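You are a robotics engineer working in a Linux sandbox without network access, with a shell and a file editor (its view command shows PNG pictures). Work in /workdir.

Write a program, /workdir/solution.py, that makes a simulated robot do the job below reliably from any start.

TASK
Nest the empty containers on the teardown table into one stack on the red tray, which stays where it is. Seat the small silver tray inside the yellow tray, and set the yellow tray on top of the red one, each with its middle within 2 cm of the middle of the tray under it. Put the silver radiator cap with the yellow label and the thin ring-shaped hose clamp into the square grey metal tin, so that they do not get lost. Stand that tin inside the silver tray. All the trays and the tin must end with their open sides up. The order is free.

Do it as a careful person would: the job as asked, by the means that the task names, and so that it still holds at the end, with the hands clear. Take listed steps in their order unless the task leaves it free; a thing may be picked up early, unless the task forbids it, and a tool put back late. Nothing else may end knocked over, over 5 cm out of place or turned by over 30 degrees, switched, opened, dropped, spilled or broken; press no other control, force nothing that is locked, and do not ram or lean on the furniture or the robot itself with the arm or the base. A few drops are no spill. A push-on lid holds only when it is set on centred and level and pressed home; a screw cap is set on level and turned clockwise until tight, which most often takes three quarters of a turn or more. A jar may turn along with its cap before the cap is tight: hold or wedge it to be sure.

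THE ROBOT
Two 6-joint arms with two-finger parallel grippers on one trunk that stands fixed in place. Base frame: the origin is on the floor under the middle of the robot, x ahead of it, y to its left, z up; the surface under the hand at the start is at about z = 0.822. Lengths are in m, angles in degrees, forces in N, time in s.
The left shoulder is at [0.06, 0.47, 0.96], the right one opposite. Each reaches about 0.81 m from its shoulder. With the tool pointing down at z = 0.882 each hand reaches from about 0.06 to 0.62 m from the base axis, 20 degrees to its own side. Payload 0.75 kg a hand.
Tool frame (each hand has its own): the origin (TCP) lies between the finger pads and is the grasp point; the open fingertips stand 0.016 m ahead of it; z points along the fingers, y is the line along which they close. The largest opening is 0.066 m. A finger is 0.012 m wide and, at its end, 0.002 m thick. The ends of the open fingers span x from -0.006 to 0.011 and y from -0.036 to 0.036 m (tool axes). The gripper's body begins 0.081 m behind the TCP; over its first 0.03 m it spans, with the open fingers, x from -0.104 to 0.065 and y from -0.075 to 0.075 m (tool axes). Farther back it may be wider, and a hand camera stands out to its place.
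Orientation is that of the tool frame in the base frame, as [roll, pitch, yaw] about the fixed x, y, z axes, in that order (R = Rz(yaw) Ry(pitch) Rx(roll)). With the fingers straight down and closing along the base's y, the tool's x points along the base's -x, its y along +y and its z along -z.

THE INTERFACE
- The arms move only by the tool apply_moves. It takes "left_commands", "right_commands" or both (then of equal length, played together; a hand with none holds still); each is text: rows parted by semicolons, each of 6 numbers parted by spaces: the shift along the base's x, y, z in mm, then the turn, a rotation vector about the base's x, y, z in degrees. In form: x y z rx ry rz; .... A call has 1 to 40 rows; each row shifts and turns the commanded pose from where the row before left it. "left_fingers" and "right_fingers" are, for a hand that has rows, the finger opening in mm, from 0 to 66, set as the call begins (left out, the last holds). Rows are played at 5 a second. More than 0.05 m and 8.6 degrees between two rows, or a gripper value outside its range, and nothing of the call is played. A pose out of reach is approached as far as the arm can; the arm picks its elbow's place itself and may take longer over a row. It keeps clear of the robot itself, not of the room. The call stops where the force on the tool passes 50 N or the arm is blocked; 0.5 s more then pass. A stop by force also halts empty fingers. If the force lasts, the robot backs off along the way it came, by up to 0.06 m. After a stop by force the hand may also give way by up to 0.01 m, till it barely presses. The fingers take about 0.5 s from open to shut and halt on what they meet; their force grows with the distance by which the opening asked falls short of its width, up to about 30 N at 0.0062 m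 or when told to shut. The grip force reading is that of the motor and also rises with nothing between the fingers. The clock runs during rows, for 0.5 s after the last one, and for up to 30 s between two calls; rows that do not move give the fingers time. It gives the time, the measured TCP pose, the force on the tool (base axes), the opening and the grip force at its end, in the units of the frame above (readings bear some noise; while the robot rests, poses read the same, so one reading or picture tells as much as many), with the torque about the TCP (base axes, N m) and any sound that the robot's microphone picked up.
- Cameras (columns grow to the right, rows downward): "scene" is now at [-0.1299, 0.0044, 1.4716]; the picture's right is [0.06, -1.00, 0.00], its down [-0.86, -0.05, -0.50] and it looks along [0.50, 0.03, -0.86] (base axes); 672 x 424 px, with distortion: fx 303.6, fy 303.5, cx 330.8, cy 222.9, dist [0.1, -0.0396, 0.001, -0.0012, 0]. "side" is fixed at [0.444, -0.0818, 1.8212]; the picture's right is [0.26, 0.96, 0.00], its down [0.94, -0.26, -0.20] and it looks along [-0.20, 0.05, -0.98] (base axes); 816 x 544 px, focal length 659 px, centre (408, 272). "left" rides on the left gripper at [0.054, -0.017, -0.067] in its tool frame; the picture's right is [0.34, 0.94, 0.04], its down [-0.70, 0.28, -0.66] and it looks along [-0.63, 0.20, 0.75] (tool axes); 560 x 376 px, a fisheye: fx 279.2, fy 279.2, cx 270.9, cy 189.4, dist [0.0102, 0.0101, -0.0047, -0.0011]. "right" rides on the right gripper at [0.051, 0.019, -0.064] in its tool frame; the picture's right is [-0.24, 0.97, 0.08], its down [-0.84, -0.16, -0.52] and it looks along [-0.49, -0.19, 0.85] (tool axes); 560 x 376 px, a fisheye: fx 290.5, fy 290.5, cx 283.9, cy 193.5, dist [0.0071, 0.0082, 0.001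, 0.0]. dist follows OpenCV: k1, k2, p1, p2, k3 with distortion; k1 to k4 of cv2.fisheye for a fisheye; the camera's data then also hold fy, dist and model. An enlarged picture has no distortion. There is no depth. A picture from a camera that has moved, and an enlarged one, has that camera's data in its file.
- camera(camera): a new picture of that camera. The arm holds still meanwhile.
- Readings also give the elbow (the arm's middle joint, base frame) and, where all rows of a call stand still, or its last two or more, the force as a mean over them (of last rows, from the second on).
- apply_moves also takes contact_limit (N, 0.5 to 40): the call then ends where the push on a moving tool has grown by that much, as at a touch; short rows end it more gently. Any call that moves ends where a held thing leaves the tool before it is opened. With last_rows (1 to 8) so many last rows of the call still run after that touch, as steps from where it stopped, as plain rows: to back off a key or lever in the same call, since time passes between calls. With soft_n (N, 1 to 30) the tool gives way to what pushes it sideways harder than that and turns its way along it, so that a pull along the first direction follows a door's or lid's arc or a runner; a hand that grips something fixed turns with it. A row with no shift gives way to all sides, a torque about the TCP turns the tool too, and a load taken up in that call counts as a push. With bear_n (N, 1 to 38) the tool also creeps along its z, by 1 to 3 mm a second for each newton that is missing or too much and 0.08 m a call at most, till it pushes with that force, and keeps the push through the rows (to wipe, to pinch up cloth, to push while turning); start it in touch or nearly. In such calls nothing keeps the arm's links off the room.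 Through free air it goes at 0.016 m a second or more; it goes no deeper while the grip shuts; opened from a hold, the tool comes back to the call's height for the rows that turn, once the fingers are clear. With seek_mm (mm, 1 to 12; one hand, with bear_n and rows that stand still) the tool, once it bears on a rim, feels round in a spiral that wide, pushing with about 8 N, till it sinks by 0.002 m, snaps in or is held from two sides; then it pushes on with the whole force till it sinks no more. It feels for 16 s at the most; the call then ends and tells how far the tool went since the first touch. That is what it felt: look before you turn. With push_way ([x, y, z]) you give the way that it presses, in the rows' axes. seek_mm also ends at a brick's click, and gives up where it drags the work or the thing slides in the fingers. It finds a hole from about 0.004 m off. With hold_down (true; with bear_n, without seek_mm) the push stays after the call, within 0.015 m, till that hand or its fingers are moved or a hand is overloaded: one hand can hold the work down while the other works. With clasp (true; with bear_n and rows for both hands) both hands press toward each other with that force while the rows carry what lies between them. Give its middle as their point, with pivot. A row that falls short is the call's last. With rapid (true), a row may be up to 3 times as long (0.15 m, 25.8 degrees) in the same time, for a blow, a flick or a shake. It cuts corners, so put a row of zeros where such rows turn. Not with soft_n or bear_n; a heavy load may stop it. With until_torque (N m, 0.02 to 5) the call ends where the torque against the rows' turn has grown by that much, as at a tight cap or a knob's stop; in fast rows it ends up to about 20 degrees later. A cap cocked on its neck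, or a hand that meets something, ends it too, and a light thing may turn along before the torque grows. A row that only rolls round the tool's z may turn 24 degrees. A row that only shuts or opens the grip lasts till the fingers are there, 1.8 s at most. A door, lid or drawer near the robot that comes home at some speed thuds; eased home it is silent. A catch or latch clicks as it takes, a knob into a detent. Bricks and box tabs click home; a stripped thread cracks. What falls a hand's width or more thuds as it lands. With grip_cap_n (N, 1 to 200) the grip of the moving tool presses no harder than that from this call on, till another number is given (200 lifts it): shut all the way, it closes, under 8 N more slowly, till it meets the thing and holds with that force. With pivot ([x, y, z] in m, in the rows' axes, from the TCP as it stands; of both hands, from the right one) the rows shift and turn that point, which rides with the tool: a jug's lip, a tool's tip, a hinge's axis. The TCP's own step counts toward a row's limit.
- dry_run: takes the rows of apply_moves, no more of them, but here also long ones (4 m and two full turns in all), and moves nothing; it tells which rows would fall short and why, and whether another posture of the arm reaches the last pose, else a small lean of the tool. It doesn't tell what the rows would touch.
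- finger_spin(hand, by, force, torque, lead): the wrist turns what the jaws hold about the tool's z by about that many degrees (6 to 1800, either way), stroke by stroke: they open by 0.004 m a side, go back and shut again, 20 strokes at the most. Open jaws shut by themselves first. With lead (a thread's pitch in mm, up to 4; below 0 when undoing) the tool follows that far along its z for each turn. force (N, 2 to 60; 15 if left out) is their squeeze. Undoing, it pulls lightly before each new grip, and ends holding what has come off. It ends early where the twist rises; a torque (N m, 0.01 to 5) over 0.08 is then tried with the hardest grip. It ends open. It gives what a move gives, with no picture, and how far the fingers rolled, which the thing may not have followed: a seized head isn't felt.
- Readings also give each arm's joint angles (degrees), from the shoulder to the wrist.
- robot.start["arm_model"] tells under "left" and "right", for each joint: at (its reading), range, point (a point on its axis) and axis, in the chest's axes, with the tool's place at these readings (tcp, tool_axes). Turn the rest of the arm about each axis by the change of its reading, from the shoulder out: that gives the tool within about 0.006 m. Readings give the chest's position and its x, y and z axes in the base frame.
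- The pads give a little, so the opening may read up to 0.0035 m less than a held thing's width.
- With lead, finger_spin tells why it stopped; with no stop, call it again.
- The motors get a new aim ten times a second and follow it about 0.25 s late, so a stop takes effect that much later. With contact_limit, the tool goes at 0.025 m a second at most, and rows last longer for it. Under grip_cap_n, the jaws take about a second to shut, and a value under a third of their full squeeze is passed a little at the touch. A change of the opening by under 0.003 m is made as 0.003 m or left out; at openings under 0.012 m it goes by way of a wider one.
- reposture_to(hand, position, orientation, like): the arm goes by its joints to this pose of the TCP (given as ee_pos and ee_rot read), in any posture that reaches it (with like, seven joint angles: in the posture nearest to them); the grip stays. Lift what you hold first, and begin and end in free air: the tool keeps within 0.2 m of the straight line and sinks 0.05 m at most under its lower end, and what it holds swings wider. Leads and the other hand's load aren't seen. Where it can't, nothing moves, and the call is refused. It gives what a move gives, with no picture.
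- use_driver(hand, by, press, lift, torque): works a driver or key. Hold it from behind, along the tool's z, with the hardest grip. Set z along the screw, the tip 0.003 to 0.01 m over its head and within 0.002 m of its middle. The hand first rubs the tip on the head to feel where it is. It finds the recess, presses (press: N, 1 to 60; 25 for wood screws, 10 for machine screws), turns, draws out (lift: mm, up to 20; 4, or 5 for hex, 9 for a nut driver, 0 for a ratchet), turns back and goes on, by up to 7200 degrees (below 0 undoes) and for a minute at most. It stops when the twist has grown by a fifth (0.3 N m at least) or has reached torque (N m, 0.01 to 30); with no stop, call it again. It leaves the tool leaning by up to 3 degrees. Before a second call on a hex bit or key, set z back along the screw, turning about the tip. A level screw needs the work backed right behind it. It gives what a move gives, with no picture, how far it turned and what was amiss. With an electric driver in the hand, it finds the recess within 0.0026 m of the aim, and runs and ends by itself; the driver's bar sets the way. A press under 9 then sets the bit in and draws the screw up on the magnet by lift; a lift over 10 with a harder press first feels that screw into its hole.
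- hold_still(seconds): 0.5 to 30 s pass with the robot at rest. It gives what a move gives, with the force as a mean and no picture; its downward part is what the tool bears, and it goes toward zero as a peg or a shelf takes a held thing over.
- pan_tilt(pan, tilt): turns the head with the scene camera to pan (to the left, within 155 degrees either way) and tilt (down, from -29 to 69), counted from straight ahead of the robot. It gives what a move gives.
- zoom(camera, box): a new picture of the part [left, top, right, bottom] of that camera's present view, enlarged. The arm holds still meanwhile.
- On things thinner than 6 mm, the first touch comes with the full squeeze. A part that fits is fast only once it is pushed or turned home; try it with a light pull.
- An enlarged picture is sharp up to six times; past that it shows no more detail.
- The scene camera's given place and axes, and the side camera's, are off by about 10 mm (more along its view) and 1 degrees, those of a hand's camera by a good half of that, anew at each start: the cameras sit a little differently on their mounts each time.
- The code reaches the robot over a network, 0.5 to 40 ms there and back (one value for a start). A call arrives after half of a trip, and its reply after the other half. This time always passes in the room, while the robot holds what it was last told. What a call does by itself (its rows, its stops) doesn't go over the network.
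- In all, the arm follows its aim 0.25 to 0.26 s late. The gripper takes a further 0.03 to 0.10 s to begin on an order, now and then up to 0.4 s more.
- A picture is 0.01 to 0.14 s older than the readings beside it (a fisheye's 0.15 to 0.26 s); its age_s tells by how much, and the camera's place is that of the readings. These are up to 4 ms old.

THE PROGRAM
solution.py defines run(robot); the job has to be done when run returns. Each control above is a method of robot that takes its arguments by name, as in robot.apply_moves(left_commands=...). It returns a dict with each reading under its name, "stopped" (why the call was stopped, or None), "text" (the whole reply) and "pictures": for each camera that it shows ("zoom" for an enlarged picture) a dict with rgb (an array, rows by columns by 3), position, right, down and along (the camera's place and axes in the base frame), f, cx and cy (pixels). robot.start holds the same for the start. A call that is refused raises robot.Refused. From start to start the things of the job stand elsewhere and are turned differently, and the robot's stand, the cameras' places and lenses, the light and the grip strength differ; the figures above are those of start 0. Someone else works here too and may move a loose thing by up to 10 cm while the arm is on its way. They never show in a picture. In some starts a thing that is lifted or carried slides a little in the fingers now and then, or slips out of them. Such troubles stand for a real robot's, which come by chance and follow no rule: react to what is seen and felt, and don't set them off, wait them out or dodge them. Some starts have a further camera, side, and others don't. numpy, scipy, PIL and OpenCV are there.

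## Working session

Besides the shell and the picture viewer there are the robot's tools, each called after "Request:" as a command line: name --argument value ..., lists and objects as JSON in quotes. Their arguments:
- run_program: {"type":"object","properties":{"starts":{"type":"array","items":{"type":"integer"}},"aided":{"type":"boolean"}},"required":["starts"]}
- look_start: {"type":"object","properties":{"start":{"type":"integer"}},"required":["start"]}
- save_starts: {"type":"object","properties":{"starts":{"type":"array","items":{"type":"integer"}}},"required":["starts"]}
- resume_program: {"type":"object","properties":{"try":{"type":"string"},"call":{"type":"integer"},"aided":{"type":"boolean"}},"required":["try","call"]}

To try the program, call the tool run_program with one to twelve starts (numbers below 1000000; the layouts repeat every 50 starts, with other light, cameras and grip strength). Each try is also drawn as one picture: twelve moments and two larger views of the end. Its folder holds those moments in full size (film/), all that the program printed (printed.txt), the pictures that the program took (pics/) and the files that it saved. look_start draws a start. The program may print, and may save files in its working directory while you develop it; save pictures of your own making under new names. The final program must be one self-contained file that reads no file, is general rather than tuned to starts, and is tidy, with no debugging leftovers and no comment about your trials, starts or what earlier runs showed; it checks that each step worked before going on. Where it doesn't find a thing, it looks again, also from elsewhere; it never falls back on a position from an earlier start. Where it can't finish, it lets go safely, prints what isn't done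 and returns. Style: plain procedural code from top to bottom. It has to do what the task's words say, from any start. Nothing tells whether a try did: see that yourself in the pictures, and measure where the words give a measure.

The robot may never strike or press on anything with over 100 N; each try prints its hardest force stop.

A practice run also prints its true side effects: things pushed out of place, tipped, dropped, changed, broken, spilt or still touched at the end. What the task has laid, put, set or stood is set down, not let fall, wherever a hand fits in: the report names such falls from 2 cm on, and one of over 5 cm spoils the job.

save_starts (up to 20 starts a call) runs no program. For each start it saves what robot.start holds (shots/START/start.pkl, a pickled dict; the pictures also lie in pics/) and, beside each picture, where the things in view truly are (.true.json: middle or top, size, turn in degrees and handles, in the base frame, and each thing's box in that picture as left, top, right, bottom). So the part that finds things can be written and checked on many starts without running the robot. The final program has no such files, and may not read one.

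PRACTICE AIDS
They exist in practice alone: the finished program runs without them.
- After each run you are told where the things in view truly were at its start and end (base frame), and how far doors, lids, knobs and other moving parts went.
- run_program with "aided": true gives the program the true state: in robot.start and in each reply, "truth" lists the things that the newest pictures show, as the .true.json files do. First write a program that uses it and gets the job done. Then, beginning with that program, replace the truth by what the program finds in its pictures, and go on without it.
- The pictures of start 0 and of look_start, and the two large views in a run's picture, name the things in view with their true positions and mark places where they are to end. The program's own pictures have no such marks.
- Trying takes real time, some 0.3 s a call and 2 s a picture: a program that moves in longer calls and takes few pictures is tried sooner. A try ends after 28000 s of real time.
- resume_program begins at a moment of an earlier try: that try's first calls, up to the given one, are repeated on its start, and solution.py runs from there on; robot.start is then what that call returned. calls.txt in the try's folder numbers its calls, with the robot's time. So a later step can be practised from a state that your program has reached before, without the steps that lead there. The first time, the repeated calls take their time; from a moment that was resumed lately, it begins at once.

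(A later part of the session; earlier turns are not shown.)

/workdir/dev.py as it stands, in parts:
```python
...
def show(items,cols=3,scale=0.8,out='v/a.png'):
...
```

```bash
cd /workdir && cat src/f_plan.py src/g_act.py src/h_run.py
```

```text
# ---------------------------------------------------------------------------------------------
# Planning. A grip is the tool's pose in the thing's frame, and a goal is a pose for the thing.
# Both come as a stack of poses with a cost for each; the plan of least cost is taken.
# ---------------------------------------------------------------------------------------------

BASES = {"cap": "tin", "clamp": "tin", "yellow tray": "red tray", "silver tray": "yellow tray", "tin": "silver tray"}
GRIP_DEPTHS = {"cap": 0.012, "clamp": 0.009, "yellow tray": 0.026, "silver tray": 0.018, "tin": 0.02}
RELAY_COST = 2.5


def grip_width(name):
    """In millimetres: a part is gripped across its body, a container by a wall."""
    return (SHAPES[name].size[1] if name in PARTS else WALL) / MM


def taking_opening(name):
    return grip_width(name) + 14


def leaving_opening(name):
    return grip_width(name) + (4 if name in PARTS else 13)


def as_choices(pairs):
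    return SimpleNamespace(poses=np.array([pose for pose, _ in pairs]), costs=np.array([cost for _, cost in pairs]))


def grips_for(name):
    """The fingers come from above, and may lean along the faces that they press on."""
    size = SHAPES[name].size
    if name in PARTS:
        offsets = (0, -12, 12, -25, 25, -40, 40) if name == "cap" else (0, -22.5, 22.5, -45, 45)
        holds = [(0, 0, side + offset, (offset / 35) ** 2) for side, offset in product((0, 180), offsets)]
    else:
        x, y = (size[:2] - WALL) / 2
        holds = [(side * x, 0, heading, 0) for side, heading in product((1, -1), (90, 270))]
        holds += [(0, side * y, heading, 0) for side, heading in product((1, -1), (0, 180))]
    return as_choices([(level(x, y, size[2] - GRIP_DEPTHS[name], heading * DEG) @ frame(turn=(0, (180 - lean) * DEG, 0))
                        @ frame(-FINGERTIP), cost + (abs(lean) / 28) ** 3)
                       for (x, y, heading, cost), lean in product(holds, range(-42, 43, 7))])


def goals_for(job, name, base):
    """Where the thing may end, with the thing under it at the pose base."""
    if name in PARTS:
        return as_choices([(base @ level(0, 0, 0.045, yaw * DEG), 0) for yaw in np.arange(0, 360, 22.5)])
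    if name == "tin":
        return as_choices([(base @ level(0, 0, WALL, yaw * DEG), 0) for yaw in range(0, 360, 90)])
    if name == "silver tray":
        return as_choices([(base @ level(0, shift * MM, WALL, yaw * DEG), (shift / 9) ** 2)
                           for yaw, shift in product((0, 180), (0, -7, 7))])
    # Trays of one size are set a little askew, so that all four walls bear the upper one.
    goals = as_choices([(base @ level(0, 0, SHAPES["red tray"].size[2], yaw * DEG), 4 * abs(np.sin(yaw * DEG)))
                        for yaw in range(0, 360, 10) if yaw % 180])
    for later in ("silver tray", "tin"):
        grips = grips_for(later)
        tools = raised(goals.poses, SHAPES[name].size[2] + 0.025)[:, None] @ grips.poses
        goals.costs += np.min([reach_cost(hand, tools) + grips.costs for hand in job.hands], (0, 2)).clip(0, 20)
    return goals


def reach_cost(hand, poses):
    values = strain(hand, poses)
    return np.where(values < 1, values ** 2, np.inf)


def distance_to(pose, blocks, points):
    """How far each point is from the nearest block; inside one, it is below zero."""
    local = placed(inv(pose), points)[:, None]
    gaps = np.maximum(blocks[:, 0] - local, local - blocks[:, 1])
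    return (norm(np.maximum(gaps, 0), axis=-1) + np.minimum(gaps.max(-1), 0)).min(1)


def crowding_cost(job, poses, points, radii=0.0):
    """The cost of having balls at these points, among the things at these poses and the clutter."""
    room = min((distance_to(pose, SHAPES[name].blocks, points) - radii).min() for name, pose in poses.items())
    in_clutter = (points[:, 2] - radii < job.table + map_values(job.clutter, points) - 5 * MM).sum()
    return (np.inf if room < 0 else 2 * max(1 - room / (7 * MM), 0) ** 2) + min(0.5 * in_clutter, 4)


def carry_height(job, name, start, goal):
    """The height at which the thing's foot clears all things on its way."""
    way, radius = straight(start, goal)[:, :3, 3], norm(SHAPES[name].size[:2]) / 2
    way[:, 2] = job.table
    tops = [start[2, 3]]
    for other, pose in job.poses.items():
        shape = SHAPES[other]
        if other != name and distance_to(raised(pose, job.table - pose[2, 3]), outer_block(shape), way).min() < radius + 0.015:
            tops.append(placed(pose, shape.edges[:, 0])[:, 2].max())
    return max(tops) + 0.025


def carried(poses, height):
    return level(poses[..., 0, 3], poses[..., 1, 3], height, yaw_of(poses))


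def plan_move(job, name, start, goals, hands, grips, limit=np.inf):
    """The cheapest hand, grip and goal that take the thing from the start, if they cost under the limit."""
    height = carry_height(job, name, start, goals.poses[0])
    ends = [start, carried(start, height), goals.poses[:, None], carried(goals.poses, height)[:, None]]
    turning = 0.3 * (1 - np.cos(yaw_of(goals.poses) - yaw_of(start)))
    costs = np.array([sum(reach_cost(hand, end @ grips.poses) for end in ends) for hand in hands])
    costs += grips.costs + (goals.costs + turning)[:, None]
    others = {other: pose for other, pose in job.poses.items() if other != name}
    taking, leaving = hand_balls(taking_opening(name)), hand_balls(leaving_opening(name))
    best = None
    for h, g, k in zip(*np.unravel_index(np.argsort(costs, axis=None), costs.shape)):
        hand, goal, grip, cost = hands[h], goals.poses[g], grips.poses[k], costs[h, g, k]
        if cost >= limit:
            break
        for pose, balls, things in ((goal, leaving, others), (start, taking, {**others, name: start})):
            if cost < limit and not (hand.load and pose is start):
                cost += crowding_cost(job, things, placed(pose @ grip, balls[:, :3]), balls[:, 3])
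        if cost < limit:
            cost += crowding_cost(job, others, placed(raised(goal, 0.01), SHAPES[name].edges[:, 0]))
            cost += reach_cost(hand, straight(carried(start, height), carried(goal, height)) @ grip).max()
        if cost < limit:
            best, limit = SimpleNamespace(hand=hand, grip=grip, goal=goal, height=height, cost=cost, base=BASES[name]), cost
    return best


def free_spots(job, name):
    """Poses on the bare table at which the thing has room all round."""
    random, (x, y) = np.random.default_rng(0), SHAPES[name].size[:2] / 2 + 0.015
    outline = grid(np.linspace(-x, x, 16), np.linspace(-y, y, 12))
    spots = level(*random.uniform((0.28, -0.45, job.table, -np.pi), (0.56, 0.4, job.table, np.pi), (3000, 4)).T)
    points = placed(spots, outline).reshape(-1, 3)
    free = map_values(job.clutter, points) == 0
    for other, pose in job.poses.items():
        if other != name:
            free &= distance_to(pose, outer_block(SHAPES[other]), points) > 0.01
    return spots[free.reshape(len(spots), -1).all(1)][:400]


def plan_transfer(job, name, start, hands, grips):
    """A move onto the thing's base or, where that is hard, to a spot from which it is easier."""
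    goals = goals_for(job, name, job.poses[BASES[name]])
    goals.costs -= goals.costs.min()
    best = plan_move(job, name, start, goals, hands, grips)
    new_grips = grips_for(name)
    for spot in free_spots(job, name):
        limit = (best.cost if best else np.inf) - RELAY_COST
        first = limit > 0 and plan_move(job, name, start, as_choices([(spot, 0)]), hands, grips, limit)
        second = first and plan_move(job, name, spot, goals, job.hands, new_grips, limit - first.cost)
        if second:
            best = SimpleNamespace(**{**vars(first), "cost": first.cost + second.cost + RELAY_COST, "base": None})
    if best is None:
        raise Trouble(f"no hand can bring the {name} to the {BASES[name]}")
    return best


# ---------------------------------------------------------------------------------------------
# Steering a hand by the cameras
# ---------------------------------------------------------------------------------------------

def make_hand(start, name):
    """A hand, with its camera's seat measured from how the fingers show in it."""
    shoulder = np.add(start["arm_model"][name]["point"][1], start["chest position"])
    hand = SimpleNamespace(name=name, shoulder=shoulder, ways=np.zeros(6), error=np.zeros(6), error_heading=0.0,
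                           doubt=spread(14, 14, 2.5, 3), load=None, grip=None)
    view = make_view(start["pictures"][name])
    view.pose = inv(read_pose(start, hand)) @ view.pose
    fit = track(view, finger_shape(read_opening(start, hand)), np.eye(4), spread(6, 6, 1, 1))
    hand.camera = inv(fit.pose) @ view.pose if fit.match > FOUND else view.pose
    return hand


def correct_hand(job, hand, tool, information):
    reading = read_pose(job.readings, hand)
    hand.error, hand.error_heading = step_between(reading, tool), heading_of(hand, reading[:3, 3])
    hand.doubt = inv(inv(hand.doubt) + information)


def sight_standing(job, hand, view, name, least_match):
    """Corrects the hand by a standing thing that its camera shows; tells whether the thing is there."""
    tool, pose, shape, bodies = tool_pose(job, hand), job.poses[name], SHAPES[name], screens(job, name)
    view.pose = tool @ hand.camera
    there, back = lever(tool, pose), lever(pose, tool)
    doubt = there @ hand.doubt @ there.T + spread(2, 2, 0.5, 0.5)
    fit = track(view, shape, pose, doubt, bodies)
    if fit.match < least_match:
        return False
    hand.doubt = back @ doubt @ back.T
    correct_hand(job, hand, pose @ inv(fit.pose) @ tool, there.T @ fit.information @ there)
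    return True


def sight_load(job, hand, view):
    """Corrects the hand by where the scene camera shows its load."""
    tool = tool_pose(job, hand)
    pose = tool @ inv(hand.grip)
    there = lever(tool, pose)
    fit = track(view, SHAPES[hand.load], pose, there @ hand.doubt @ there.T + spread(1, 1, 0.5, 0.5), screens(job, hand.load))
    if fit.match > FOUND:
        correct_hand(job, hand, fit.pose @ hand.grip, there.T @ fit.information @ there)


def measure_grip(job, hand, view):
    """Measures how the load sits in the fingers; tells whether it was seen."""
    tool = tool_pose(job, hand)
    view.pose, pose = tool @ hand.camera, tool @ inv(hand.grip)
    there = lever(tool, pose)
    fit = best_of([track(view, SHAPES[hand.load], pose, there @ doubt @ there.T, screens(job, hand.load))
                   for doubt in (spread(1.5, 1.5, 1.5, 1.5), spread(3, 4, 5, 5))])
    if fit.match > 0.35:
        hand.grip = inv(fit.pose) @ tool
    return fit.match > 0.35


def look(job, hand, besides):
    """A view from the hand, after correcting the hand by the containers that stand well in it."""
    view = make_view(job.robot.camera(camera=hand.name)["pictures"][hand.name])
    for name, pose in job.poses.items():
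        view.pose = tool_pose(job, hand) @ hand.camera
        if name not in (besides, *PARTS) and len(visible_edges(view, SHAPES[name], pose, screens(job, name))) > 45:
            sight_standing(job, hand, view, name, 0.6)
    return view


def miss_of(pose, wanted):
    return norm((pose - wanted)[:3, 3])


def is_holding(job, hand):
    width, opening = grip_width(hand.load), read_opening(job.readings, hand)
    return 0.3 * width < opening < 1.25 * width + 3


def check_load(job, hand):
    if not is_holding(job, hand):
        raise Trouble(f"the {hand.load} is not between the fingers")


def take(job, name, plan):
    """Comes down on the thing in stages, with a look at each, and grips it."""
    hand, wanted, depth = plan.hand, job.poses[name] @ plan.grip, GRIP_DEPTHS[name]
    move(job, hand, [overhead(job, wanted)], taking_opening(name))
    for height in (depth + 0.04, depth + 0.008, 0, 0, 0):
        if not sight_standing(job, hand, look(job, hand, name), name, 0.4):
            raise Trouble(f"the {name} is not where it was")
        if miss_of(tool_pose(job, hand), wanted) < 3 * MM:
            break
        move_straight(job, hand, raised(wanted, height))
    if miss_of(tool_pose(job, hand), wanted) > 7 * MM:
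        raise Trouble(f"the fingers do not get round the {name}")
    hand.load, hand.grip = name, inv(job.poses.pop(name)) @ tool_pose(job, hand)
    play(job, hand, [], 0)
    check_load(job, hand)


def load_pose(job, hand):
    return tool_pose(job, hand) @ inv(hand.grip)


def lift(job, hand, height):
    move_straight(job, hand, raised(tool_pose(job, hand), height - load_pose(job, hand)[2, 3]))
    check_load(job, hand)
    measure_grip(job, hand, look(job, hand, None))


def look_at_load(job, hand, base):
    """Measures the grip and the hand anew, and makes sure that the base has stayed in its place."""
    check_load(job, hand)
    view = look(job, hand, base)
    measure_grip(job, hand, view)
    seen = base is None
    if hand.load not in PARTS:
        scene = zoom_on(job, load_pose(job, hand)[:3, 3], 0.85 * CLOSE)
        sight_load(job, hand, scene)
        seen = seen or track(scene, SHAPES[base], job.poses[base], spread(1, 1, 0.3, 0.5), screens(job, base)).match > FOUND
    if base is not None:
        seen |= sight_standing(job, hand, view, base, 0.45) and hand.load in PARTS
    if not seen:
        raise Trouble(f"the {base} is not where it was")


def deepest_goal(job, hand, goal):
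    """The pose near the goal at which the fingers bring their part deepest into the tin."""
    tin, balls = job.poses["tin"], hand_balls(leaving_opening(hand.load))
    points = np.r_[placed(hand.grip, balls[balls[:, 2] > -0.035, :3]), SHAPES[hand.load].edges[:, 0]]
    shifts = np.arange(-8, 9, 1.6) * MM
    trials = nudged(goal, [[x, y, 0, 0, 0, yaw * DEG] for x, y, yaw in product(shifts, shifts, (-8, 0, 8))])
    floor = tin[2, 3] + WALL + sum(SHAPES[name].size[2] for name in job.in_tin)
    goal = raised(goal, 0.005)
    for height in np.arange(goal[2, 3], floor, -2 * MM):
        trials[:, 2, 3] = height
        room = distance_to(tin, SHAPES["tin"].blocks[1:], placed(trials, points).reshape(-1, 3)).reshape(len(trials), -1).min(1)
        if room.max() < 0.5 * MM:
            break
        goal = trials[room.argmax()].copy()
    return goal


def bring(job, plan):
    """Carries the load over its goal and lowers it in stages, with a look at each, till it is down."""
    hand, goal, name = plan.hand, plan.goal, plan.hand.load
    move(job, hand, straight(carried(load_pose(job, hand), plan.height), carried(goal, plan.height)) @ hand.grip, pace=0.7)
    look_at_load(job, hand, plan.base)
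    rim = job.poses[plan.base][2, 3] + SHAPES[plan.base].size[2] if plan.base else job.table
    move_straight(job, hand, carried(goal, rim + 0.01) @ hand.grip)
    look_at_load(job, hand, plan.base)
    if name in PARTS:
        goal = deepest_goal(job, hand, goal)
    for _ in range(3):
        entry = carried(goal, min(rim + 0.003, load_pose(job, hand)[2, 3]))
        move(job, hand, straight(entry, raised(goal, 0 if name in PARTS else -0.003)) @ hand.grip, pace=0.25)
        look_at_load(job, hand, plan.base)
        miss = (load_pose(job, hand) - goal)[:3, 3]
        if miss[2] < 4 * MM and norm(miss[:2]) < 8 * MM:
            return
    raise Trouble(f"the {name} does not go down to its place")


def let_go(job, hand):
    """Opens the fingers a little and draws the hand straight up."""
    opening = None
    if hand.load:
        opening = max(leaving_opening(hand.load), min(read_opening(job.readings, hand) + 4, 66))
        job.poses[hand.load], hand.load = load_pose(job, hand), None
    play(job, hand, [], opening)
    move_straight(job, hand, overhead(job, tool_pose(job, hand)))


def rest(job, hand):
    move(job, hand, [REST_POSES[hand.name]])


def transfer(job, name):
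    """Moves the thing onto its base, or a stage toward it."""
    plan = plan_transfer(job, name, job.poses[name], job.hands, grips_for(name))
    hand = plan.hand
    try:
        take(job, name, plan)
        lift(job, hand, plan.height)
        bring(job, plan)
    finally:
        let_go(job, hand)
        if name in PARTS:
            look(job, hand, None)
        rest(job, hand)
    if name in PARTS and plan.base:
        job.in_tin.append(name)
        del job.poses[name]


# ---------------------------------------------------------------------------------------------
# The job
# ---------------------------------------------------------------------------------------------

def is_done(job, name):
    if name in PARTS:
        return name in job.in_tin
    seat = inv(job.poses[BASES[name]]) @ job.poses[name]
    height = SHAPES["red tray"].size[2] if name == "yellow tray" else WALL
    return norm(seat[:2, 3]) < (0.03 if name == "tin" else 0.016) and abs(seat[2, 3] - height) < 5 * MM and tilt_of(seat) < 3 * DEG


def run(robot):
    job = SimpleNamespace(robot=robot, readings=dict(robot.start), poses={}, in_tin=[], table=0.822, levelling=np.eye(4),
                          hands=[make_hand(robot.start, name) for name in ("left", "right")])
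    for hand in job.hands:
        rest(job, hand)
    aim_head(job, 0, 50)
    survey(job)
    resting, job.readings = job.readings, robot.start
    for hand in job.hands:
        view = make_view(robot.start["pictures"][hand.name])
        for name in ("red tray", "yellow tray", "silver tray", "tin"):
            sight_standing(job, hand, view, name, 0.6)
    job.readings = resting
    for _ in range(12):
        pending = [name for name in BASES if not is_done(job, name)]
        if not pending:
            return
        try:
            transfer(job, pending[0])
        except Trouble as trouble:
            print(trouble)
        for name in SHAPES:
            if name in job.poses:
                locate(job, name)
```

```bash
cd /workdir && cat build.sh trace.py dev.py tr.sh mont.py t10.py t8.py; ls runs
```

```text
cd /workdir; cat src/*.py > solution.py; [ "$1" = final ] || cat trace.py >> solution.py; python3 -c "import solution" && wc -l solution.py

# ===== practice tracing (not part of the final program) =====
import pickle as _pk, time as _tm, traceback as _tb
np.set_printoptions(precision=1,suppress=True,linewidth=220,floatmode='fixed')
_U=np.r_[[1/MM]*3,[1/DEG]*3]; _D=SimpleNamespace(rec=[],fits=[],T={},n=0,tag='',job=None,last=None)
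_NM={'parts tray':'red tray','sorting tray':'yellow tray','bolt tray':'silver tray','screw tin':'tin','radiator cap':'cap','hose clamp':'clamp'}
_print=print; _out=[]
def print(*a):
    t=' '.join(map(str,a)); _out.append(t)
    if not t.startswith((' ','PLAN')): _print(t)
class _Rec:
    def __init__(s,r): s.r=r; s.start=r.start; s.Refused=r.Refused
    def __getattr__(s,k):
        def f(**a):
            _D.n+=1
            try: o=getattr(s.r,k)(**a)
            except s.Refused as e: _D.rec.append((k,a,str(e))); print('    REFUSED',k,e); raise
            _D.rec.append((k,a,{**o,'pictures':{c:{**p,'rgb':None} for c,p in o.get('pictures',{}).items()}}))
            for t in o.get('truth',[]) or []:
                if t['name'] in _NM: _D.T[_NM[t['name']]]=t
            if k=='apply_moves':
                x=o['text'].split('head pan')[-1].split('\n',1)[1:]
                if x and x[0].strip() or o['stopped']: print('    TEXT',_D.n,o['stopped'],x)
            return o
        return f
def _wrap(name,after=None,before=None):
    g=globals(); f=g[name]
    def w(*a,**k):
        c=before(*a,**k) if before else None
        r=f(*a,**k)
        if after: after(r,c,*a,**k)
        return r
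    g[name]=w
def _mv(r,c,p): r.n=_D.n
_wrap('make_view',_mv)
def _tr(r,c,view,shape,expected,doubt,bodies=()):
    nm=next((n for n in SHAPES if SHAPES[n] is shape),'other'); ee=visible_edges(view,shape,r.pose,bodies); ne=len(ee)
    _D.last='m%.2f n%d'%(r.match,ne); _D.fits.append(dict(n=view.n,cam=view.pose.copy(),name=nm,pose=r.pose,expected=expected,match=r.match,doubt=doubt,info=r.information,px=drawn_edges(view,ee,r.pose)[:2] if ne else None,bodies=[(p,np.float32(b),m) for p,b,m in bodies]))
_wrap('track',_tr)
_tp=lambda job,hand,*a,**k: tool_pose(job,hand)
_wrap('sight_standing',lambda r,c,job,hand,view,name,*a: print('    #%d sight'%view.n,name[:6].ljust(6),_D.last,'ok' if r else 'NO',step_between(c,tool_pose(job,hand))*_U,'err',hand.error*_U),_tp)
_wrap('sight_load',lambda r,c,job,hand,view: print('    #%d scene load '%view.n,_D.last,step_between(c,tool_pose(job,hand))*_U,'err',hand.error*_U),_tp)
_wrap('measure_grip',lambda r,c,job,hand,view: print('    #%d grip       '%view.n,_D.last,r,step_between(c,load_pose(job,hand))*_U,'open %.1f'%read_opening(job.readings,hand)),lambda job,hand,view: load_pose(job,hand))
_wrap('move',lambda r,c,job,hand,poses,*a,**k: print('   #%d move'%_D.n,hand.name,(poses[-1]-c)[:3,3]/MM,'miss',step_between(poses[-1],tool_pose(job,hand))*_U,'strain %.2f'%strain(hand,np.array(poses)).max()),_tp)
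def _pl(p,c,job,name,*a,**k): print('PLAN',name,p.hand.name,'->',p.base,'lean %.0f cost %.1f carry %.0f'%(180-tilt_of(p.grip)/DEG,p.cost,(p.height-job.table)/MM),'grip',p.grip[:3,3]/MM,'goal',p.goal[:3,3]/MM,'yaw %.0f'%(yaw_of(p.goal)/DEG),'%.0fs'%(_tm.process_time()-c))
_wrap('plan_transfer',_pl,lambda *a,**k:_tm.process_time())
_wrap('close_fit',lambda r,c,job,name,guess: print('  #%d fit'%_D.n,name.ljust(11),'m%.2f'%r[1].match,r[1].pose[:3,3]/MM,'yaw %.1f tilt %.1f'%(yaw_of(r[1].pose)/DEG,tilt_of(r[1].pose)/DEG),'from guess',step_between(guess,r[1].pose)*_U))
def _ll(r,c,job,hand,base):
    if base:
        e=step_between(job.poses[base],load_pose(job,hand)); x=''
        if base in _D.T and hand.load in _D.T:
            a,b=_D.T[hand.load],_D.T[base]; x=('TRUE',(np.array(a['centre'])-b['centre']-UP*(a['size'][2]-b['size'][2])/2)/MM,'tilt',a['tilt'])
        print('    load over base',e[:3]/MM,'tilt %.1f'%(tilt_of(load_pose(job,hand))/DEG),*x)
_wrap('look_at_load',_ll)
_run=run
def run(robot):
    t=_tm.process_time()
    try: _run(_Rec(robot))
    except Exception: print('CRASH',_tb.format_exc())
    print('calls',_D.n,'pictures',sum(k in('camera','zoom') for k,_,_ in _D.rec),'cpu %.0f'%(_tm.process_time()-t))
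    open('trace.txt','w').write('\n'.join(_out)+'\n')
    if type(robot).__name__!='Replay': _pk.dump(dict(start=robot.start,rec=_D.rec,fits=_D.fits),open('log.pkl','wb'))
import glob,pickle,sys,time
for f in sorted(glob.glob('/workdir/src/*.py')): exec(compile(open(f).read(),f,'exec'))
from mont import mont
np.set_printoptions(precision=1,suppress=True,linewidth=200,floatmode='fixed')
NM={'parts tray':'red tray','sorting tray':'yellow tray','bolt tray':'silver tray','screw tin':'tin','radiator cap':'cap','hose clamp':'clamp'}
MN={v:k for k,v in NM.items()}
def tpose(t):
    P=level(t['centre'][0],t['centre'][1],t['foot_top_z'][0],t['yaw']*DEG)
    if t['tilt']: P[2,3]=t['centre'][2]-t['size'][2]/2
    return P@frame([-0.004,0,0]) if t['name']=='hose clamp' else P
def draw(view,shape,pose,bodies=(),col=(0,255,0),im=None):
    if im is None: im=np.uint8(view.image[...,::-1]).copy()
    e=visible_edges(view,shape,pose,bodies)
    if len(e):
        m,r,n=drawn_edges(view,e,pose)
        for a,b in zip(m-0.5*r,m+0.5*r): cv2.line(im,tuple((a*16).astype(int)),tuple((b*16).astype(int)),col,1,cv2.LINE_AA,4)
    return im
def spose(S,h):
    P=frame(S[h+'_ee_pos']); P[:3,:3]=Rotation.from_euler('xyz',S[h+'_ee_rot'],degrees=True).as_matrix(); return P
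U=np.r_[[1/MM]*3,[1/DEG]*3]
import json,os
def picfiles(run):
    calls=[int(l.split()[0]) for l in open(f'/workdir/runs/{run}/calls.txt') if l.split()[3] in('camera','zoom')]
    fs=sorted([f for f in glob.glob(f'/workdir/runs/{run}/pics/*.png') if '/000_' not in f],key=lambda f:int(os.path.basename(f).split('_')[0]))
    return dict(zip(calls[-len(fs):] if len(fs)<len(calls) else calls,fs))
def pic(run,n):
    f=picfiles(run)[n]; p=json.load(open(f[:-3]+'json')); p['rgb']=cv2.imread(f)[...,::-1].copy(); return p
def show(items,cols=3,scale=0.8,out='v/a.png'):
    ims=[];labs=[]
    for run,ns in items:
        F=pickle.load(open(f'runs/{run}/log.pkl','rb'))['fits'] if os.path.exists(f'runs/{run}/log.pkl') else []
        for n in ns:
            im=pic(run,n)['rgb'][...,::-1].copy()
            for f in F:
                if f['n']==n and f['px'] is not None:
                    m,r=f['px']
                    for a,b in zip(m-0.4*r,m+0.4*r): cv2.line(im,tuple((a*16).astype(int)),tuple((b*16).astype(int)),(0,255,0) if f['match']>0.5 else (255,0,255),1,cv2.LINE_AA,4)
            ims.append(im); labs.append(f'{run} #{n}')
    mont(ims,out,cols,scale,labs)
# usage: tr.sh run from_pattern lines
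grep -A$3 -m1 "$2" runs/$1/trace.txt | sed 's/ err .*//; s/  */ /g' | cut -c1-150
import sys,cv2,numpy as np
def mont(files,out,cols=2,scale=1.0,labels=None):
    ims=[cv2.imread(f) if isinstance(f,str) else f for f in files]
    ims=[cv2.resize(i,None,fx=scale,fy=scale,interpolation=cv2.INTER_AREA if scale<1 else cv2.INTER_CUBIC) for i in ims]
    h=max(i.shape[0] for i in ims); w=max(i.shape[1] for i in ims)
    rows=(len(ims)+cols-1)//cols
    M=np.zeros((rows*h,cols*w,3),np.uint8)
    for k,i in enumerate(ims):
        i=i.copy()
        lab=labels[k] if labels else (files[k][-34:] if isinstance(files[k],str) else str(k))
        cv2.putText(i,lab,(3,14),0,0.45,(0,255,0),1)
        M[k//cols*h:k//cols*h+i.shape[0],k%cols*w:k%cols*w+i.shape[1]]=i
    cv2.imwrite(out,M)
if __name__=='__main__':
    mont(sys.argv[4:],sys.argv[1],int(sys.argv[2]),float(sys.argv[3]))
from dev import *
def mkjob(s):
    import json
    T={}
    for f in glob.glob(f'shots/{s}/pics/*.true.json'):
        for t in json.load(open(f))['things']: T[t['name']]=t
    hands=[SimpleNamespace(name=n,shoulder=np.array([0.06,y,0.96]),error=np.zeros(6),error_heading=0,load=None) for n,y in(('left',.47),('right',-.47))]
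    job=SimpleNamespace(hands=hands,poses={n:tpose(T[MN[n]]) for n in SHAPES},clutter=np.zeros((len(MAP_X),len(MAP_Y))))
    job.table=job.poses['tin'][2,3]
    front=min(placed(p,SHAPES[n].edges[:,0])[:,0].min() for n,p in job.poses.items()); job.clutter[MAP_X<front]=-1; job.clutter[MAP_X>0.62]=0.03
    return job
if __name__=='__main__':
  rng=np.random.default_rng(1)
  for s in range(int(sys.argv[1]),int(sys.argv[2])):
    job=mkjob(s); out=[]; t0=time.time()
    for n in BASES:
        for k in range(3):
            t1=time.time()
            try: p=plan_transfer(job,n,job.poses[n],job.hands,grips_for(n))
            except Trouble as e: out.append(n[:3]+' FAIL'); break
            lean=180-tilt_of(p.grip)/DEG; x=''
            if p.base:
                rel=inv(job.poses[p.base])@p.goal
                x={'cap':'h%.0f'%(rel[2,3]/MM),'clamp':'h%.0f'%(rel[2,3]/MM),'yellow tray':'tw%.0f'%((yaw_of(rel)/DEG+90)%180-90),'silver tray':'s%.0f'%(rel[1,3]/MM),'tin':''}[n]
            out.append('%s %s l%.0f c%.1f %s(%.0fs)'%(n[:3],p.hand.name[0],lean,p.cost,x if p.base else 'RELAY',time.time()-t1))
            job.poses[n]=p.goal
            if p.base: break
        if n in PARTS: del job.poses[n]
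    print(s,' | '.join(out),flush=True)
from dev import *
for f in sorted(glob.glob('runs/005*/log.pkl')):
    L=pickle.load(open(f,'rb'))['LOG']; V=[make_view(l['pic']) for l in L if l['tag']=='survey']; T=L[0]['T']; t0=time.time(); out=[]
    for n in SHAPES:
        F=[x for v in V for x in search(v,SHAPES[n],np.array([0.45,0,0.822]),0.7)]
        for v in V: v.maps={}
        P=tpose(T[MN[n]]); near=[x for x in F if norm((x.pose-P)[:2,3])<0.04]; far=[x for x in F if norm((x.pose-P)[:2,3])>=0.04]
        b=best_of(near); p=SHAPES[n].period
        out.append('%s %.2f/%.2f yaw %.0f'%(n[:3],b.match,best_of(far).match,((yaw_of(b.pose)-yaw_of(P)+p/2)%p-p/2)/DEG))
    print(f[14:16],' | '.join(out),'%.0fs'%(time.time()-t0))
003_start0
004_start0
005_start1
005_start11
005_start14
005_start2
005_start3
005_start4
005_start5
005_start8
006_start13
006_start7
007_start1
007_start11
008_start0
008_start10
008_start12
008_start13
008_start2
008_start3
008_start4
008_start5
008_start6
008_start7
008_start8
008_start9
```

```bash
cd /workdir && sh tr.sh 008_start9 "PLAN yellow" 60; ls runs/008_start9
```

```text
PLAN yellow tray left -> red tray lean 14 cost 0.1 carry 65 grip [98.0 -0.4 30.6] goal [496.2 12.6 863.6] yaw 109 0s
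 #71 move left [ 198.8 -124.8 -106.3] miss [-1.6 0.3 -7.7 0.8 1.0 -0.1] strain 0.00
 #72 sight yellow m0.69 n45 ok [ 1.8 2.6 2.9 -1.5 -0.3 1.0]
 #73 move left [ -0.2 -2.9 -73.6] miss [-0.8 -0.5 2.4 -0.3 -0.3 -0.1] strain 0.00
 #74 sight yellow m0.84 n31 ok [1.0 0.2 0.5 0.5 0.2 0.5]
 #75 move left [ -0.2 0.3 -34.9] miss [-0.6 0.1 -0.8 0.3 -0.1 0.2] strain 0.00
 #76 sight yellow m0.85 n27 ok [0.5 0.3 0.3 0.2 0.0 0.3]
 #77 move left [ 0.1 -0.5 -33.5] miss [-1.2 0.2 0.2 0.1 -0.0 0.2] strain 0.00
 #78 sight yellow m0.87 n23 ok [-0.4 0.5 0.1 0.2 -0.1 0.2]
 #80 move left [ 0.0 0.0 64.8] miss [-0.5 0.3 -5.3 0.3 0.9 -0.1] strain 0.00
 #81 grip m0.81 n17 True [ 0.7 1.5 -1.6 1.3 -0.3 0.4] open 3.4
 #82 move left [ 4.3 -286.6 5.2] miss [ 0.5 1.9 -6.6 1.7 -0.2 -0.2] strain 0.00
 #83 sight silver m0.67 n69 ok [-0.8 -7.2 14.9 -2.3 -0.3 -2.1]
 #83 grip m0.85 n17 True [ 0.0 0.0 -0.5 0.0 0.3 0.2] open 3.4
 #84 scene load m0.48 n60 [0.0 0.0 0.0 0.0 0.0 0.0]
 #83 sight red tr m0.00 n0 NO [0.0 0.0 0.0 0.0 0.0 0.0]
 load over base [-3.7 -6.9 74.2] tilt 0.7 TRUE [ 1.0 1.0 54.0] tilt 2
 #85 move left [ 0.3 5.4 -22.8] miss [ 0.3 -3.7 6.8 -1.0 -1.0 -0.3] strain 0.00
 #86 sight silver m0.67 n65 ok [-0.9 -2.6 0.5 -0.1 -0.2 -0.3]
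 #86 grip m0.84 n18 True [-0.7 -0.7 2.5 -1.3 -0.3 -0.5] open 3.4
 #87 scene load m0.46 n58 [0.0 0.0 0.0 0.0 0.0 0.0]
 #86 sight red tr m0.00 n0 NO [0.0 0.0 0.0 0.0 0.0 0.0]
 load over base [-1.6 -7.9 62.5] tilt 2.9 TRUE [ 5.0 3.0 41.0] tilt 0
 #88 move left [ 0.6 6.1 -20.5] miss [ 0.6 -4.6 20.2 -1.5 -1.8 0.3] strain 0.00
 #89 sight silver m0.64 n67 ok [-0.3 -0.4 0.5 -0.1 -0.1 -0.1]
 #89 grip m0.81 n18 True [-0.7 -0.5 1.2 -1.1 0.5 -0.2] open 3.4
 #90 scene load m0.39 n58 [0.0 0.0 0.0 0.0 0.0 0.0]
 #89 sight red tr m0.00 n0 NO [0.0 0.0 0.0 0.0 0.0 0.0]
 load over base [ 0.8 -6.2 62.8] tilt 3.1 TRUE [ 8.0 6.0 40.0] tilt 0
 #91 move left [ -0.1 4.9 -20.5] miss [ 2.1 -5.0 20.7 -1.6 -1.9 -0.2] strain 0.00
 #92 sight silver m0.67 n66 ok [-0.2 -0.6 -0.2 0.1 -0.0 0.0]
 #92 grip m0.81 n17 True [-0.4 -0.4 1.4 -1.1 0.4 -0.1] open 3.6
 #93 scene load m0.39 n57 [0.0 0.0 0.0 0.0 0.0 0.0]
 #92 sight red tr m0.00 n0 NO [0.0 0.0 0.0 0.0 0.0 0.0]
 load over base [ 2.1 -6.8 62.5] tilt 3.0 TRUE [ 9.0 6.0 40.0] tilt 0
 #94 move left [ -1.8 5.4 -20.3] miss [ 2.2 -5.5 20.6 -1.6 -1.8 0.0] strain 0.00
 #95 sight silver m0.64 n66 ok [-0.4 -0.3 -0.4 -0.0 0.0 -0.1]
 #95 grip m0.83 n18 True [-0.7 -0.5 1.6 -1.0 0.2 -0.3] open 3.6
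 #96 scene load m0.38 n55 [0.0 0.0 0.0 0.0 0.0 0.0]
 #95 sight red tr m0.00 n0 NO [0.0 0.0 0.0 0.0 0.0 0.0]
 load over base [ 1.8 -7.1 62.6] tilt 3.1 TRUE [ 9.0 6.0 40.0] tilt 0
 #98 move left [ 0.0 0.0 95.3] miss [ -7.3 11.9 -57.3 4.4 4.7 0.0] strain 0.45
 #100 move left [-178.0 406.7 158.8] miss [ 6.0 0.9 14.1 -1.7 -0.4 1.0] strain 0.00
the yellow tray does not go down to its place
 #101 fit red tray m0.77 [524.1 -10.1 831.8] yaw 9.8 tilt 0.5 from guess [ 27.9 -22.7 8.3 0.3 0.4 -89.5]
 #102 fit yellow tray m0.88 [497.2 31.1 865.1] yaw 110.6 tilt 0.9 from guess [ -0.8 25.7 -21.0 2.0 2.3 1.7]
 #103 fit silver tray m0.69 [351.1 244.7 824.0] yaw 99.9 tilt 0.1 from guess [-0.4 -0.2 0.5 -0.0 0.1 -0.0]
 #104 fit tin m0.62 [ 473.8 -286.5 823.5] yaw 34.4 tilt 1.3 from guess [ 1.2 -1.1 -0.0 -0.8 -0.9 -0.7]
PLAN yellow tray right -> red tray lean 21 cost 3.0 carry 74 grip [-98.0 1.6 30.5] goal [524.2 -10.4 871.9] yaw 50 0s
 #106 move right [ 263.4 519.3 -112.3] miss [ -1.9 1.2 -17.8 -1.8 0.5 -0.3] strain 0.69
 #107 sight yellow m0.88 n30 ok [-7.2 -2.6 4.2 0.5 -0.9 -0.9]
 #108 move right [ 9.1 1.4 -16.5] miss [-0.1 -0.4 0.1 0.2 -0.1 -0.0] strain 0.65
 #109 sight yellow m0.90 n28 ok [-0.2 -0.4 -0.7 0.2 0.1 -0.1]
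 #110 move right [ 0.4 0.8 -31.4] miss [-1.3 -0.4 0.1 -0.0 0.1 0.2] strain 0.57
 #111 sight yellow m0.89 n24 ok [-0.0 -0.1 0.3 -0.0 -0.1 -0.2]
 #112 move right [ 1.3 0.5 -34.4] miss [-1.0 0.2 1.9 0.1 -0.1 0.1] strain 0.37
 #113 sight yellow m0.85 n22 ok [ 0.1 -0.5 -0.2 -0.0 -0.1 -0.1]
 #115 move right [ 0.0 0.0 25.3] miss [-0.1 0.0 -5.9 -0.4 0.4 0.1] strain 0.35
 #116 grip m0.88 n16 True [ 0.3 -0.1 -0.7 -0.3 -0.4 -0.1] open 3.2
 #117 move right [-65.8 -21.5 5.8] miss [ 0.7 -1.6 4.6 -2.7 -0.8 0.2] strain 0.35
 #118 grip m0.87 n16 True [-0.0 -0.3 -0.8 -0.2 0.4 -0.2] open 3.4
calls.txt
film
film.png
pics
printed.txt
solution.py
trace.txt
```

View /workdir/start0/pics/000_scene.png

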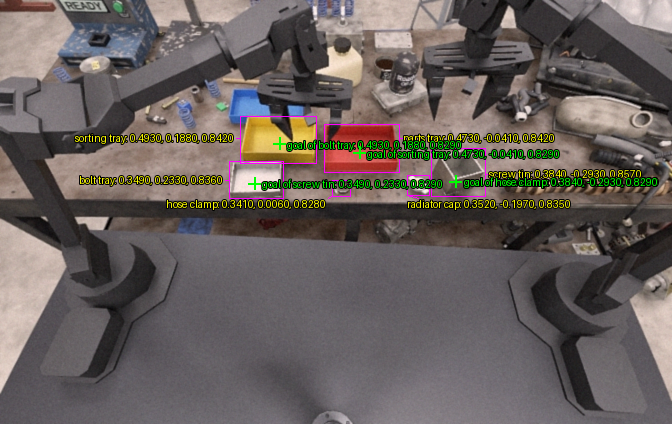

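```bash
cd /workdir && sh tr.sh 008_start0 "PLAN tin" 42; sh tr.sh 008_start2 "PLAN yellow" 12
```

```text
PLAN tin right -> silver tray lean 14 cost 0.2 carry 105 grip [ 0.4 -37.8 66.2] goal [504.0 -43.8 854.5] yaw 14 0s
 #130 move right [ 160.6 246.4 -125.3] miss [-2.6 -0.5 -2.5 -1.1 -0.2 -0.1] strain 0.00
 #131 sight tin m0.74 n73 ok [-4.8 -0.1 -1.0 0.0 -0.8 0.2]
 #132 move right [ 7.4 0.6 -45.3] miss [-0.7 0.0 0.7 0.3 0.1 0.3] strain 0.00
 #133 sight tin m0.70 n73 ok [-1.1 0.7 -0.2 0.1 -0.2 0.3]
 #134 move right [ 1.8 -0.7 -32.5] miss [-0.7 -0.6 0.6 -0.3 -0.2 -0.1] strain 0.00
 #135 sight tin m0.67 n59 ok [-0.2 0.1 0.5 -0.0 -0.2 0.2]
 #136 move right [ 0.9 0.6 -29.0] miss [-0.2 0.1 -0.8 -0.0 -0.1 -0.1] strain 0.00
 #137 sight tin m0.58 n52 ok [-0.1 0.1 -0.1 0.1 0.2 0.2]
 #139 move right [ 0.0 0.0 105.0] miss [-0.3 -0.8 -5.2 -0.6 0.9 -0.3] strain 0.00
 #140 grip m0.71 n48 True [-0.2 0.5 0.4 -0.8 -0.2 -0.5] open 2.9
 #141 move right [ 90.8 252.8 4.4] miss [ 1.3 1.0 -9.4 -1.3 -0.3 0.4] strain 0.31
 #142 grip m0.71 n48 True [ 0.1 -0.1 0.0 -0.1 -0.1 0.0] open 2.9
 #143 scene load m0.70 n76 [ 14.9 -2.3 -10.6 1.2 -1.3 -0.6]
 #142 sight silver m0.00 n7 NO [0.0 0.0 0.0 0.0 0.0 0.0]
 load over base [18.2 -1.5 40.5] tilt 1.7 TRUE [ 3.0 -2.0 52.0] tilt 1
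 #144 move right [-16.1 1.3 -3.0] miss [ 1.3 2.4 0.0 0.5 -0.3 -0.4] strain 0.28
 #145 grip m0.68 n48 True [ 0.0 0.0 -0.0 0.1 0.0 0.0] open 2.9
 #146 scene load m0.71 n78 [ 0.6 -0.4 -2.4 -0.1 0.1 0.2]
 #145 sight silver m0.52 n12 ok [ 2.2 -1.5 0.3 -0.0 0.1 0.2]
 load over base [ 4.4 1.0 36.0] tilt 0.5 TRUE [-13.0 2.0 48.0] tilt 1
 #147 move right [ -4.2 -0.4 -34.7] miss [ 1.4 -2.2 5.9 0.2 -1.1 -0.2] strain 0.11
 #148 grip m0.55 n35 True [-9.0 -2.9 0.7 -2.5 10.5 -0.6] open 2.9
 #149 scene load m0.69 n53 [ 1.0 2.3 -1.8 0.4 1.2 0.5]
 #148 sight silver m0.34 n17 NO [0.0 0.0 0.0 0.0 0.0 0.0]
 load over base [-6.7 -2.2 6.4] tilt 10.7 TRUE [-13.0 1.0 21.0] tilt 12
 #151 move right [ 0.0 0.0 67.3] miss [-0.8 2.5 2.8 0.1 0.4 0.4] strain 0.35
 #153 move right [-253.4 -500.0 115.8] miss [ 2.7 -1.2 15.7 1.6 -1.2 -0.2] strain 0.05
 #154 fit red tray m0.89 [502.8 -44.6 806.9] yaw 92.9 tilt 0.9 from guess [ 0.4 -0.5 0.5 -0.4 -0.9 -0.3]
 #155 fit yellow tray m0.87 [498.6 -46.4 847.5] yaw 102.0 tilt 0.7 from guess [-5.0 -2.1 1.0 -0.6 0.3 -1.4]
 #156 fit silver tray m0.75 [498.0 -48.0 850.4] yaw 100.9 tilt 1.1 from guess [-6.1 -4.1 -0.1 -0.9 -0.7 -3.0]
 #157 fit tin m0.58 [485.4 -47.8 861.4] yaw 11.3 tilt 19.9 from guess [-11.9 -1.8 4.4 -2.3 9.0 -2.3]
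PLAN tin right -> silver tray lean 21 cost 1.1 carry 105 grip [ -1.6 -37.8 66.1] goal [497.1 -47.6 854.5] yaw 11 0s
 #159 move right [ 250.6 500.0 -134.3] miss [ -1.2 0.9 -15.3 1.5 -3.5 -0.4] strain 1.67
 #160 sight tin m0.52 n72 ok [-8.6 -1.1 8.6 -0.1 0.6 -0.2]
 #161 move right [9.9 0.3 9.1] miss [ 0.3 0.9 8.0 4.3 -4.9 0.2] strain 1.67
 #162 sight yellow m0.81 n49 ok [-9.2 -1.0 7.4 -0.6 -0.5 -1.4]
 #162 sight silver m0.74 n40 ok [-1.2 0.3 -0.1 -0.0 0.1 0.2]
 #162 sight tin m0.48 n78 ok [ 6.7 0.0 -4.7 -0.0 -0.8 0.2]
 #163 move right [ 3.4 -0.3 -42.6] miss [-2.3 -0.9 -9.7 1.5 -1.6 -0.2] strain 1.67
 #164 sight tin m0.51 n55 ok [ 2.8 1.1 -1.7 0.3 0.1 0.4]
 #165 move right [ -0.5 -0.2 -16.6] miss [-0.5 -0.4 2.0 -0.2 -0.2 0.1] strain 0.93
 #166 sight tin m0.55 n38 ok [ 0.1 -0.0 0.1 0.1 -0.1 0.1]
PLAN yellow tray left -> red tray lean 42 cost 4.4 carry 95 grip [14.0 68.1 23.0] goal [ 506.9 -126.3 856.1] yaw 85 0s
 #89 move left [ 157.1 -304.6 -112.6] miss [-3.0 0.3 -7.4 1.5 1.2 -0.1] strain 0.00
 #90 sight yellow m0.77 n44 ok [-17.2 2.1 -18.5 0.8 1.8 -2.6]
 #91 move left [ 20.2 -2.4 -60.1] miss [-0.7 0.1 1.5 -0.0 0.2 -0.1] strain 0.00
 #92 sight silver m0.53 n38 NO [0.0 0.0 0.0 0.0 0.0 0.0]
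 #92 sight yellow m0.76 n33 ok [-3.5 -1.6 1.4 0.0 0.1 -0.7]
 #93 move left [ 4.2 1.5 -34.9] miss [-0.3 1.9 -0.8 -0.1 0.2 -0.1] strain 0.00
 #94 sight yellow m0.00 n10 NO [0.0 0.0 0.0 0.0 0.0 0.0]
 #96 move left [ 0.0 0.0 118.8] miss [ 3.7 -0.2 -2.5 0.3 -0.0 0.3] strain 0.00
 #97 move left [-177.4 310.2 111.5] miss [-0.6 -0.7 10.0 -1.0 1.7 -1.1] strain 0.00
the yellow tray is not where it was
 #98 fit red tray m0.89 [ 506.5 -126.2 816.0] yaw 75.3 tilt 0.7 from guess [-0.3 0.1 0.0 0.3 0.6 0.0]
 #99 fit yellow tray m0.89 [516.6 178.2 815.9] yaw 76.2 tilt 0.4 from guess [-0.1 0.1 -0.0 0.3 0.3 0.2]
```

```bash
cd /workdir && python3 -c "
from dev import *
show([('008_start0',[142,143,145]),('008_start2',[90,92,94]),('008_start9',[83,84,86])],3,0.9)"
```

```text
(no output)
```

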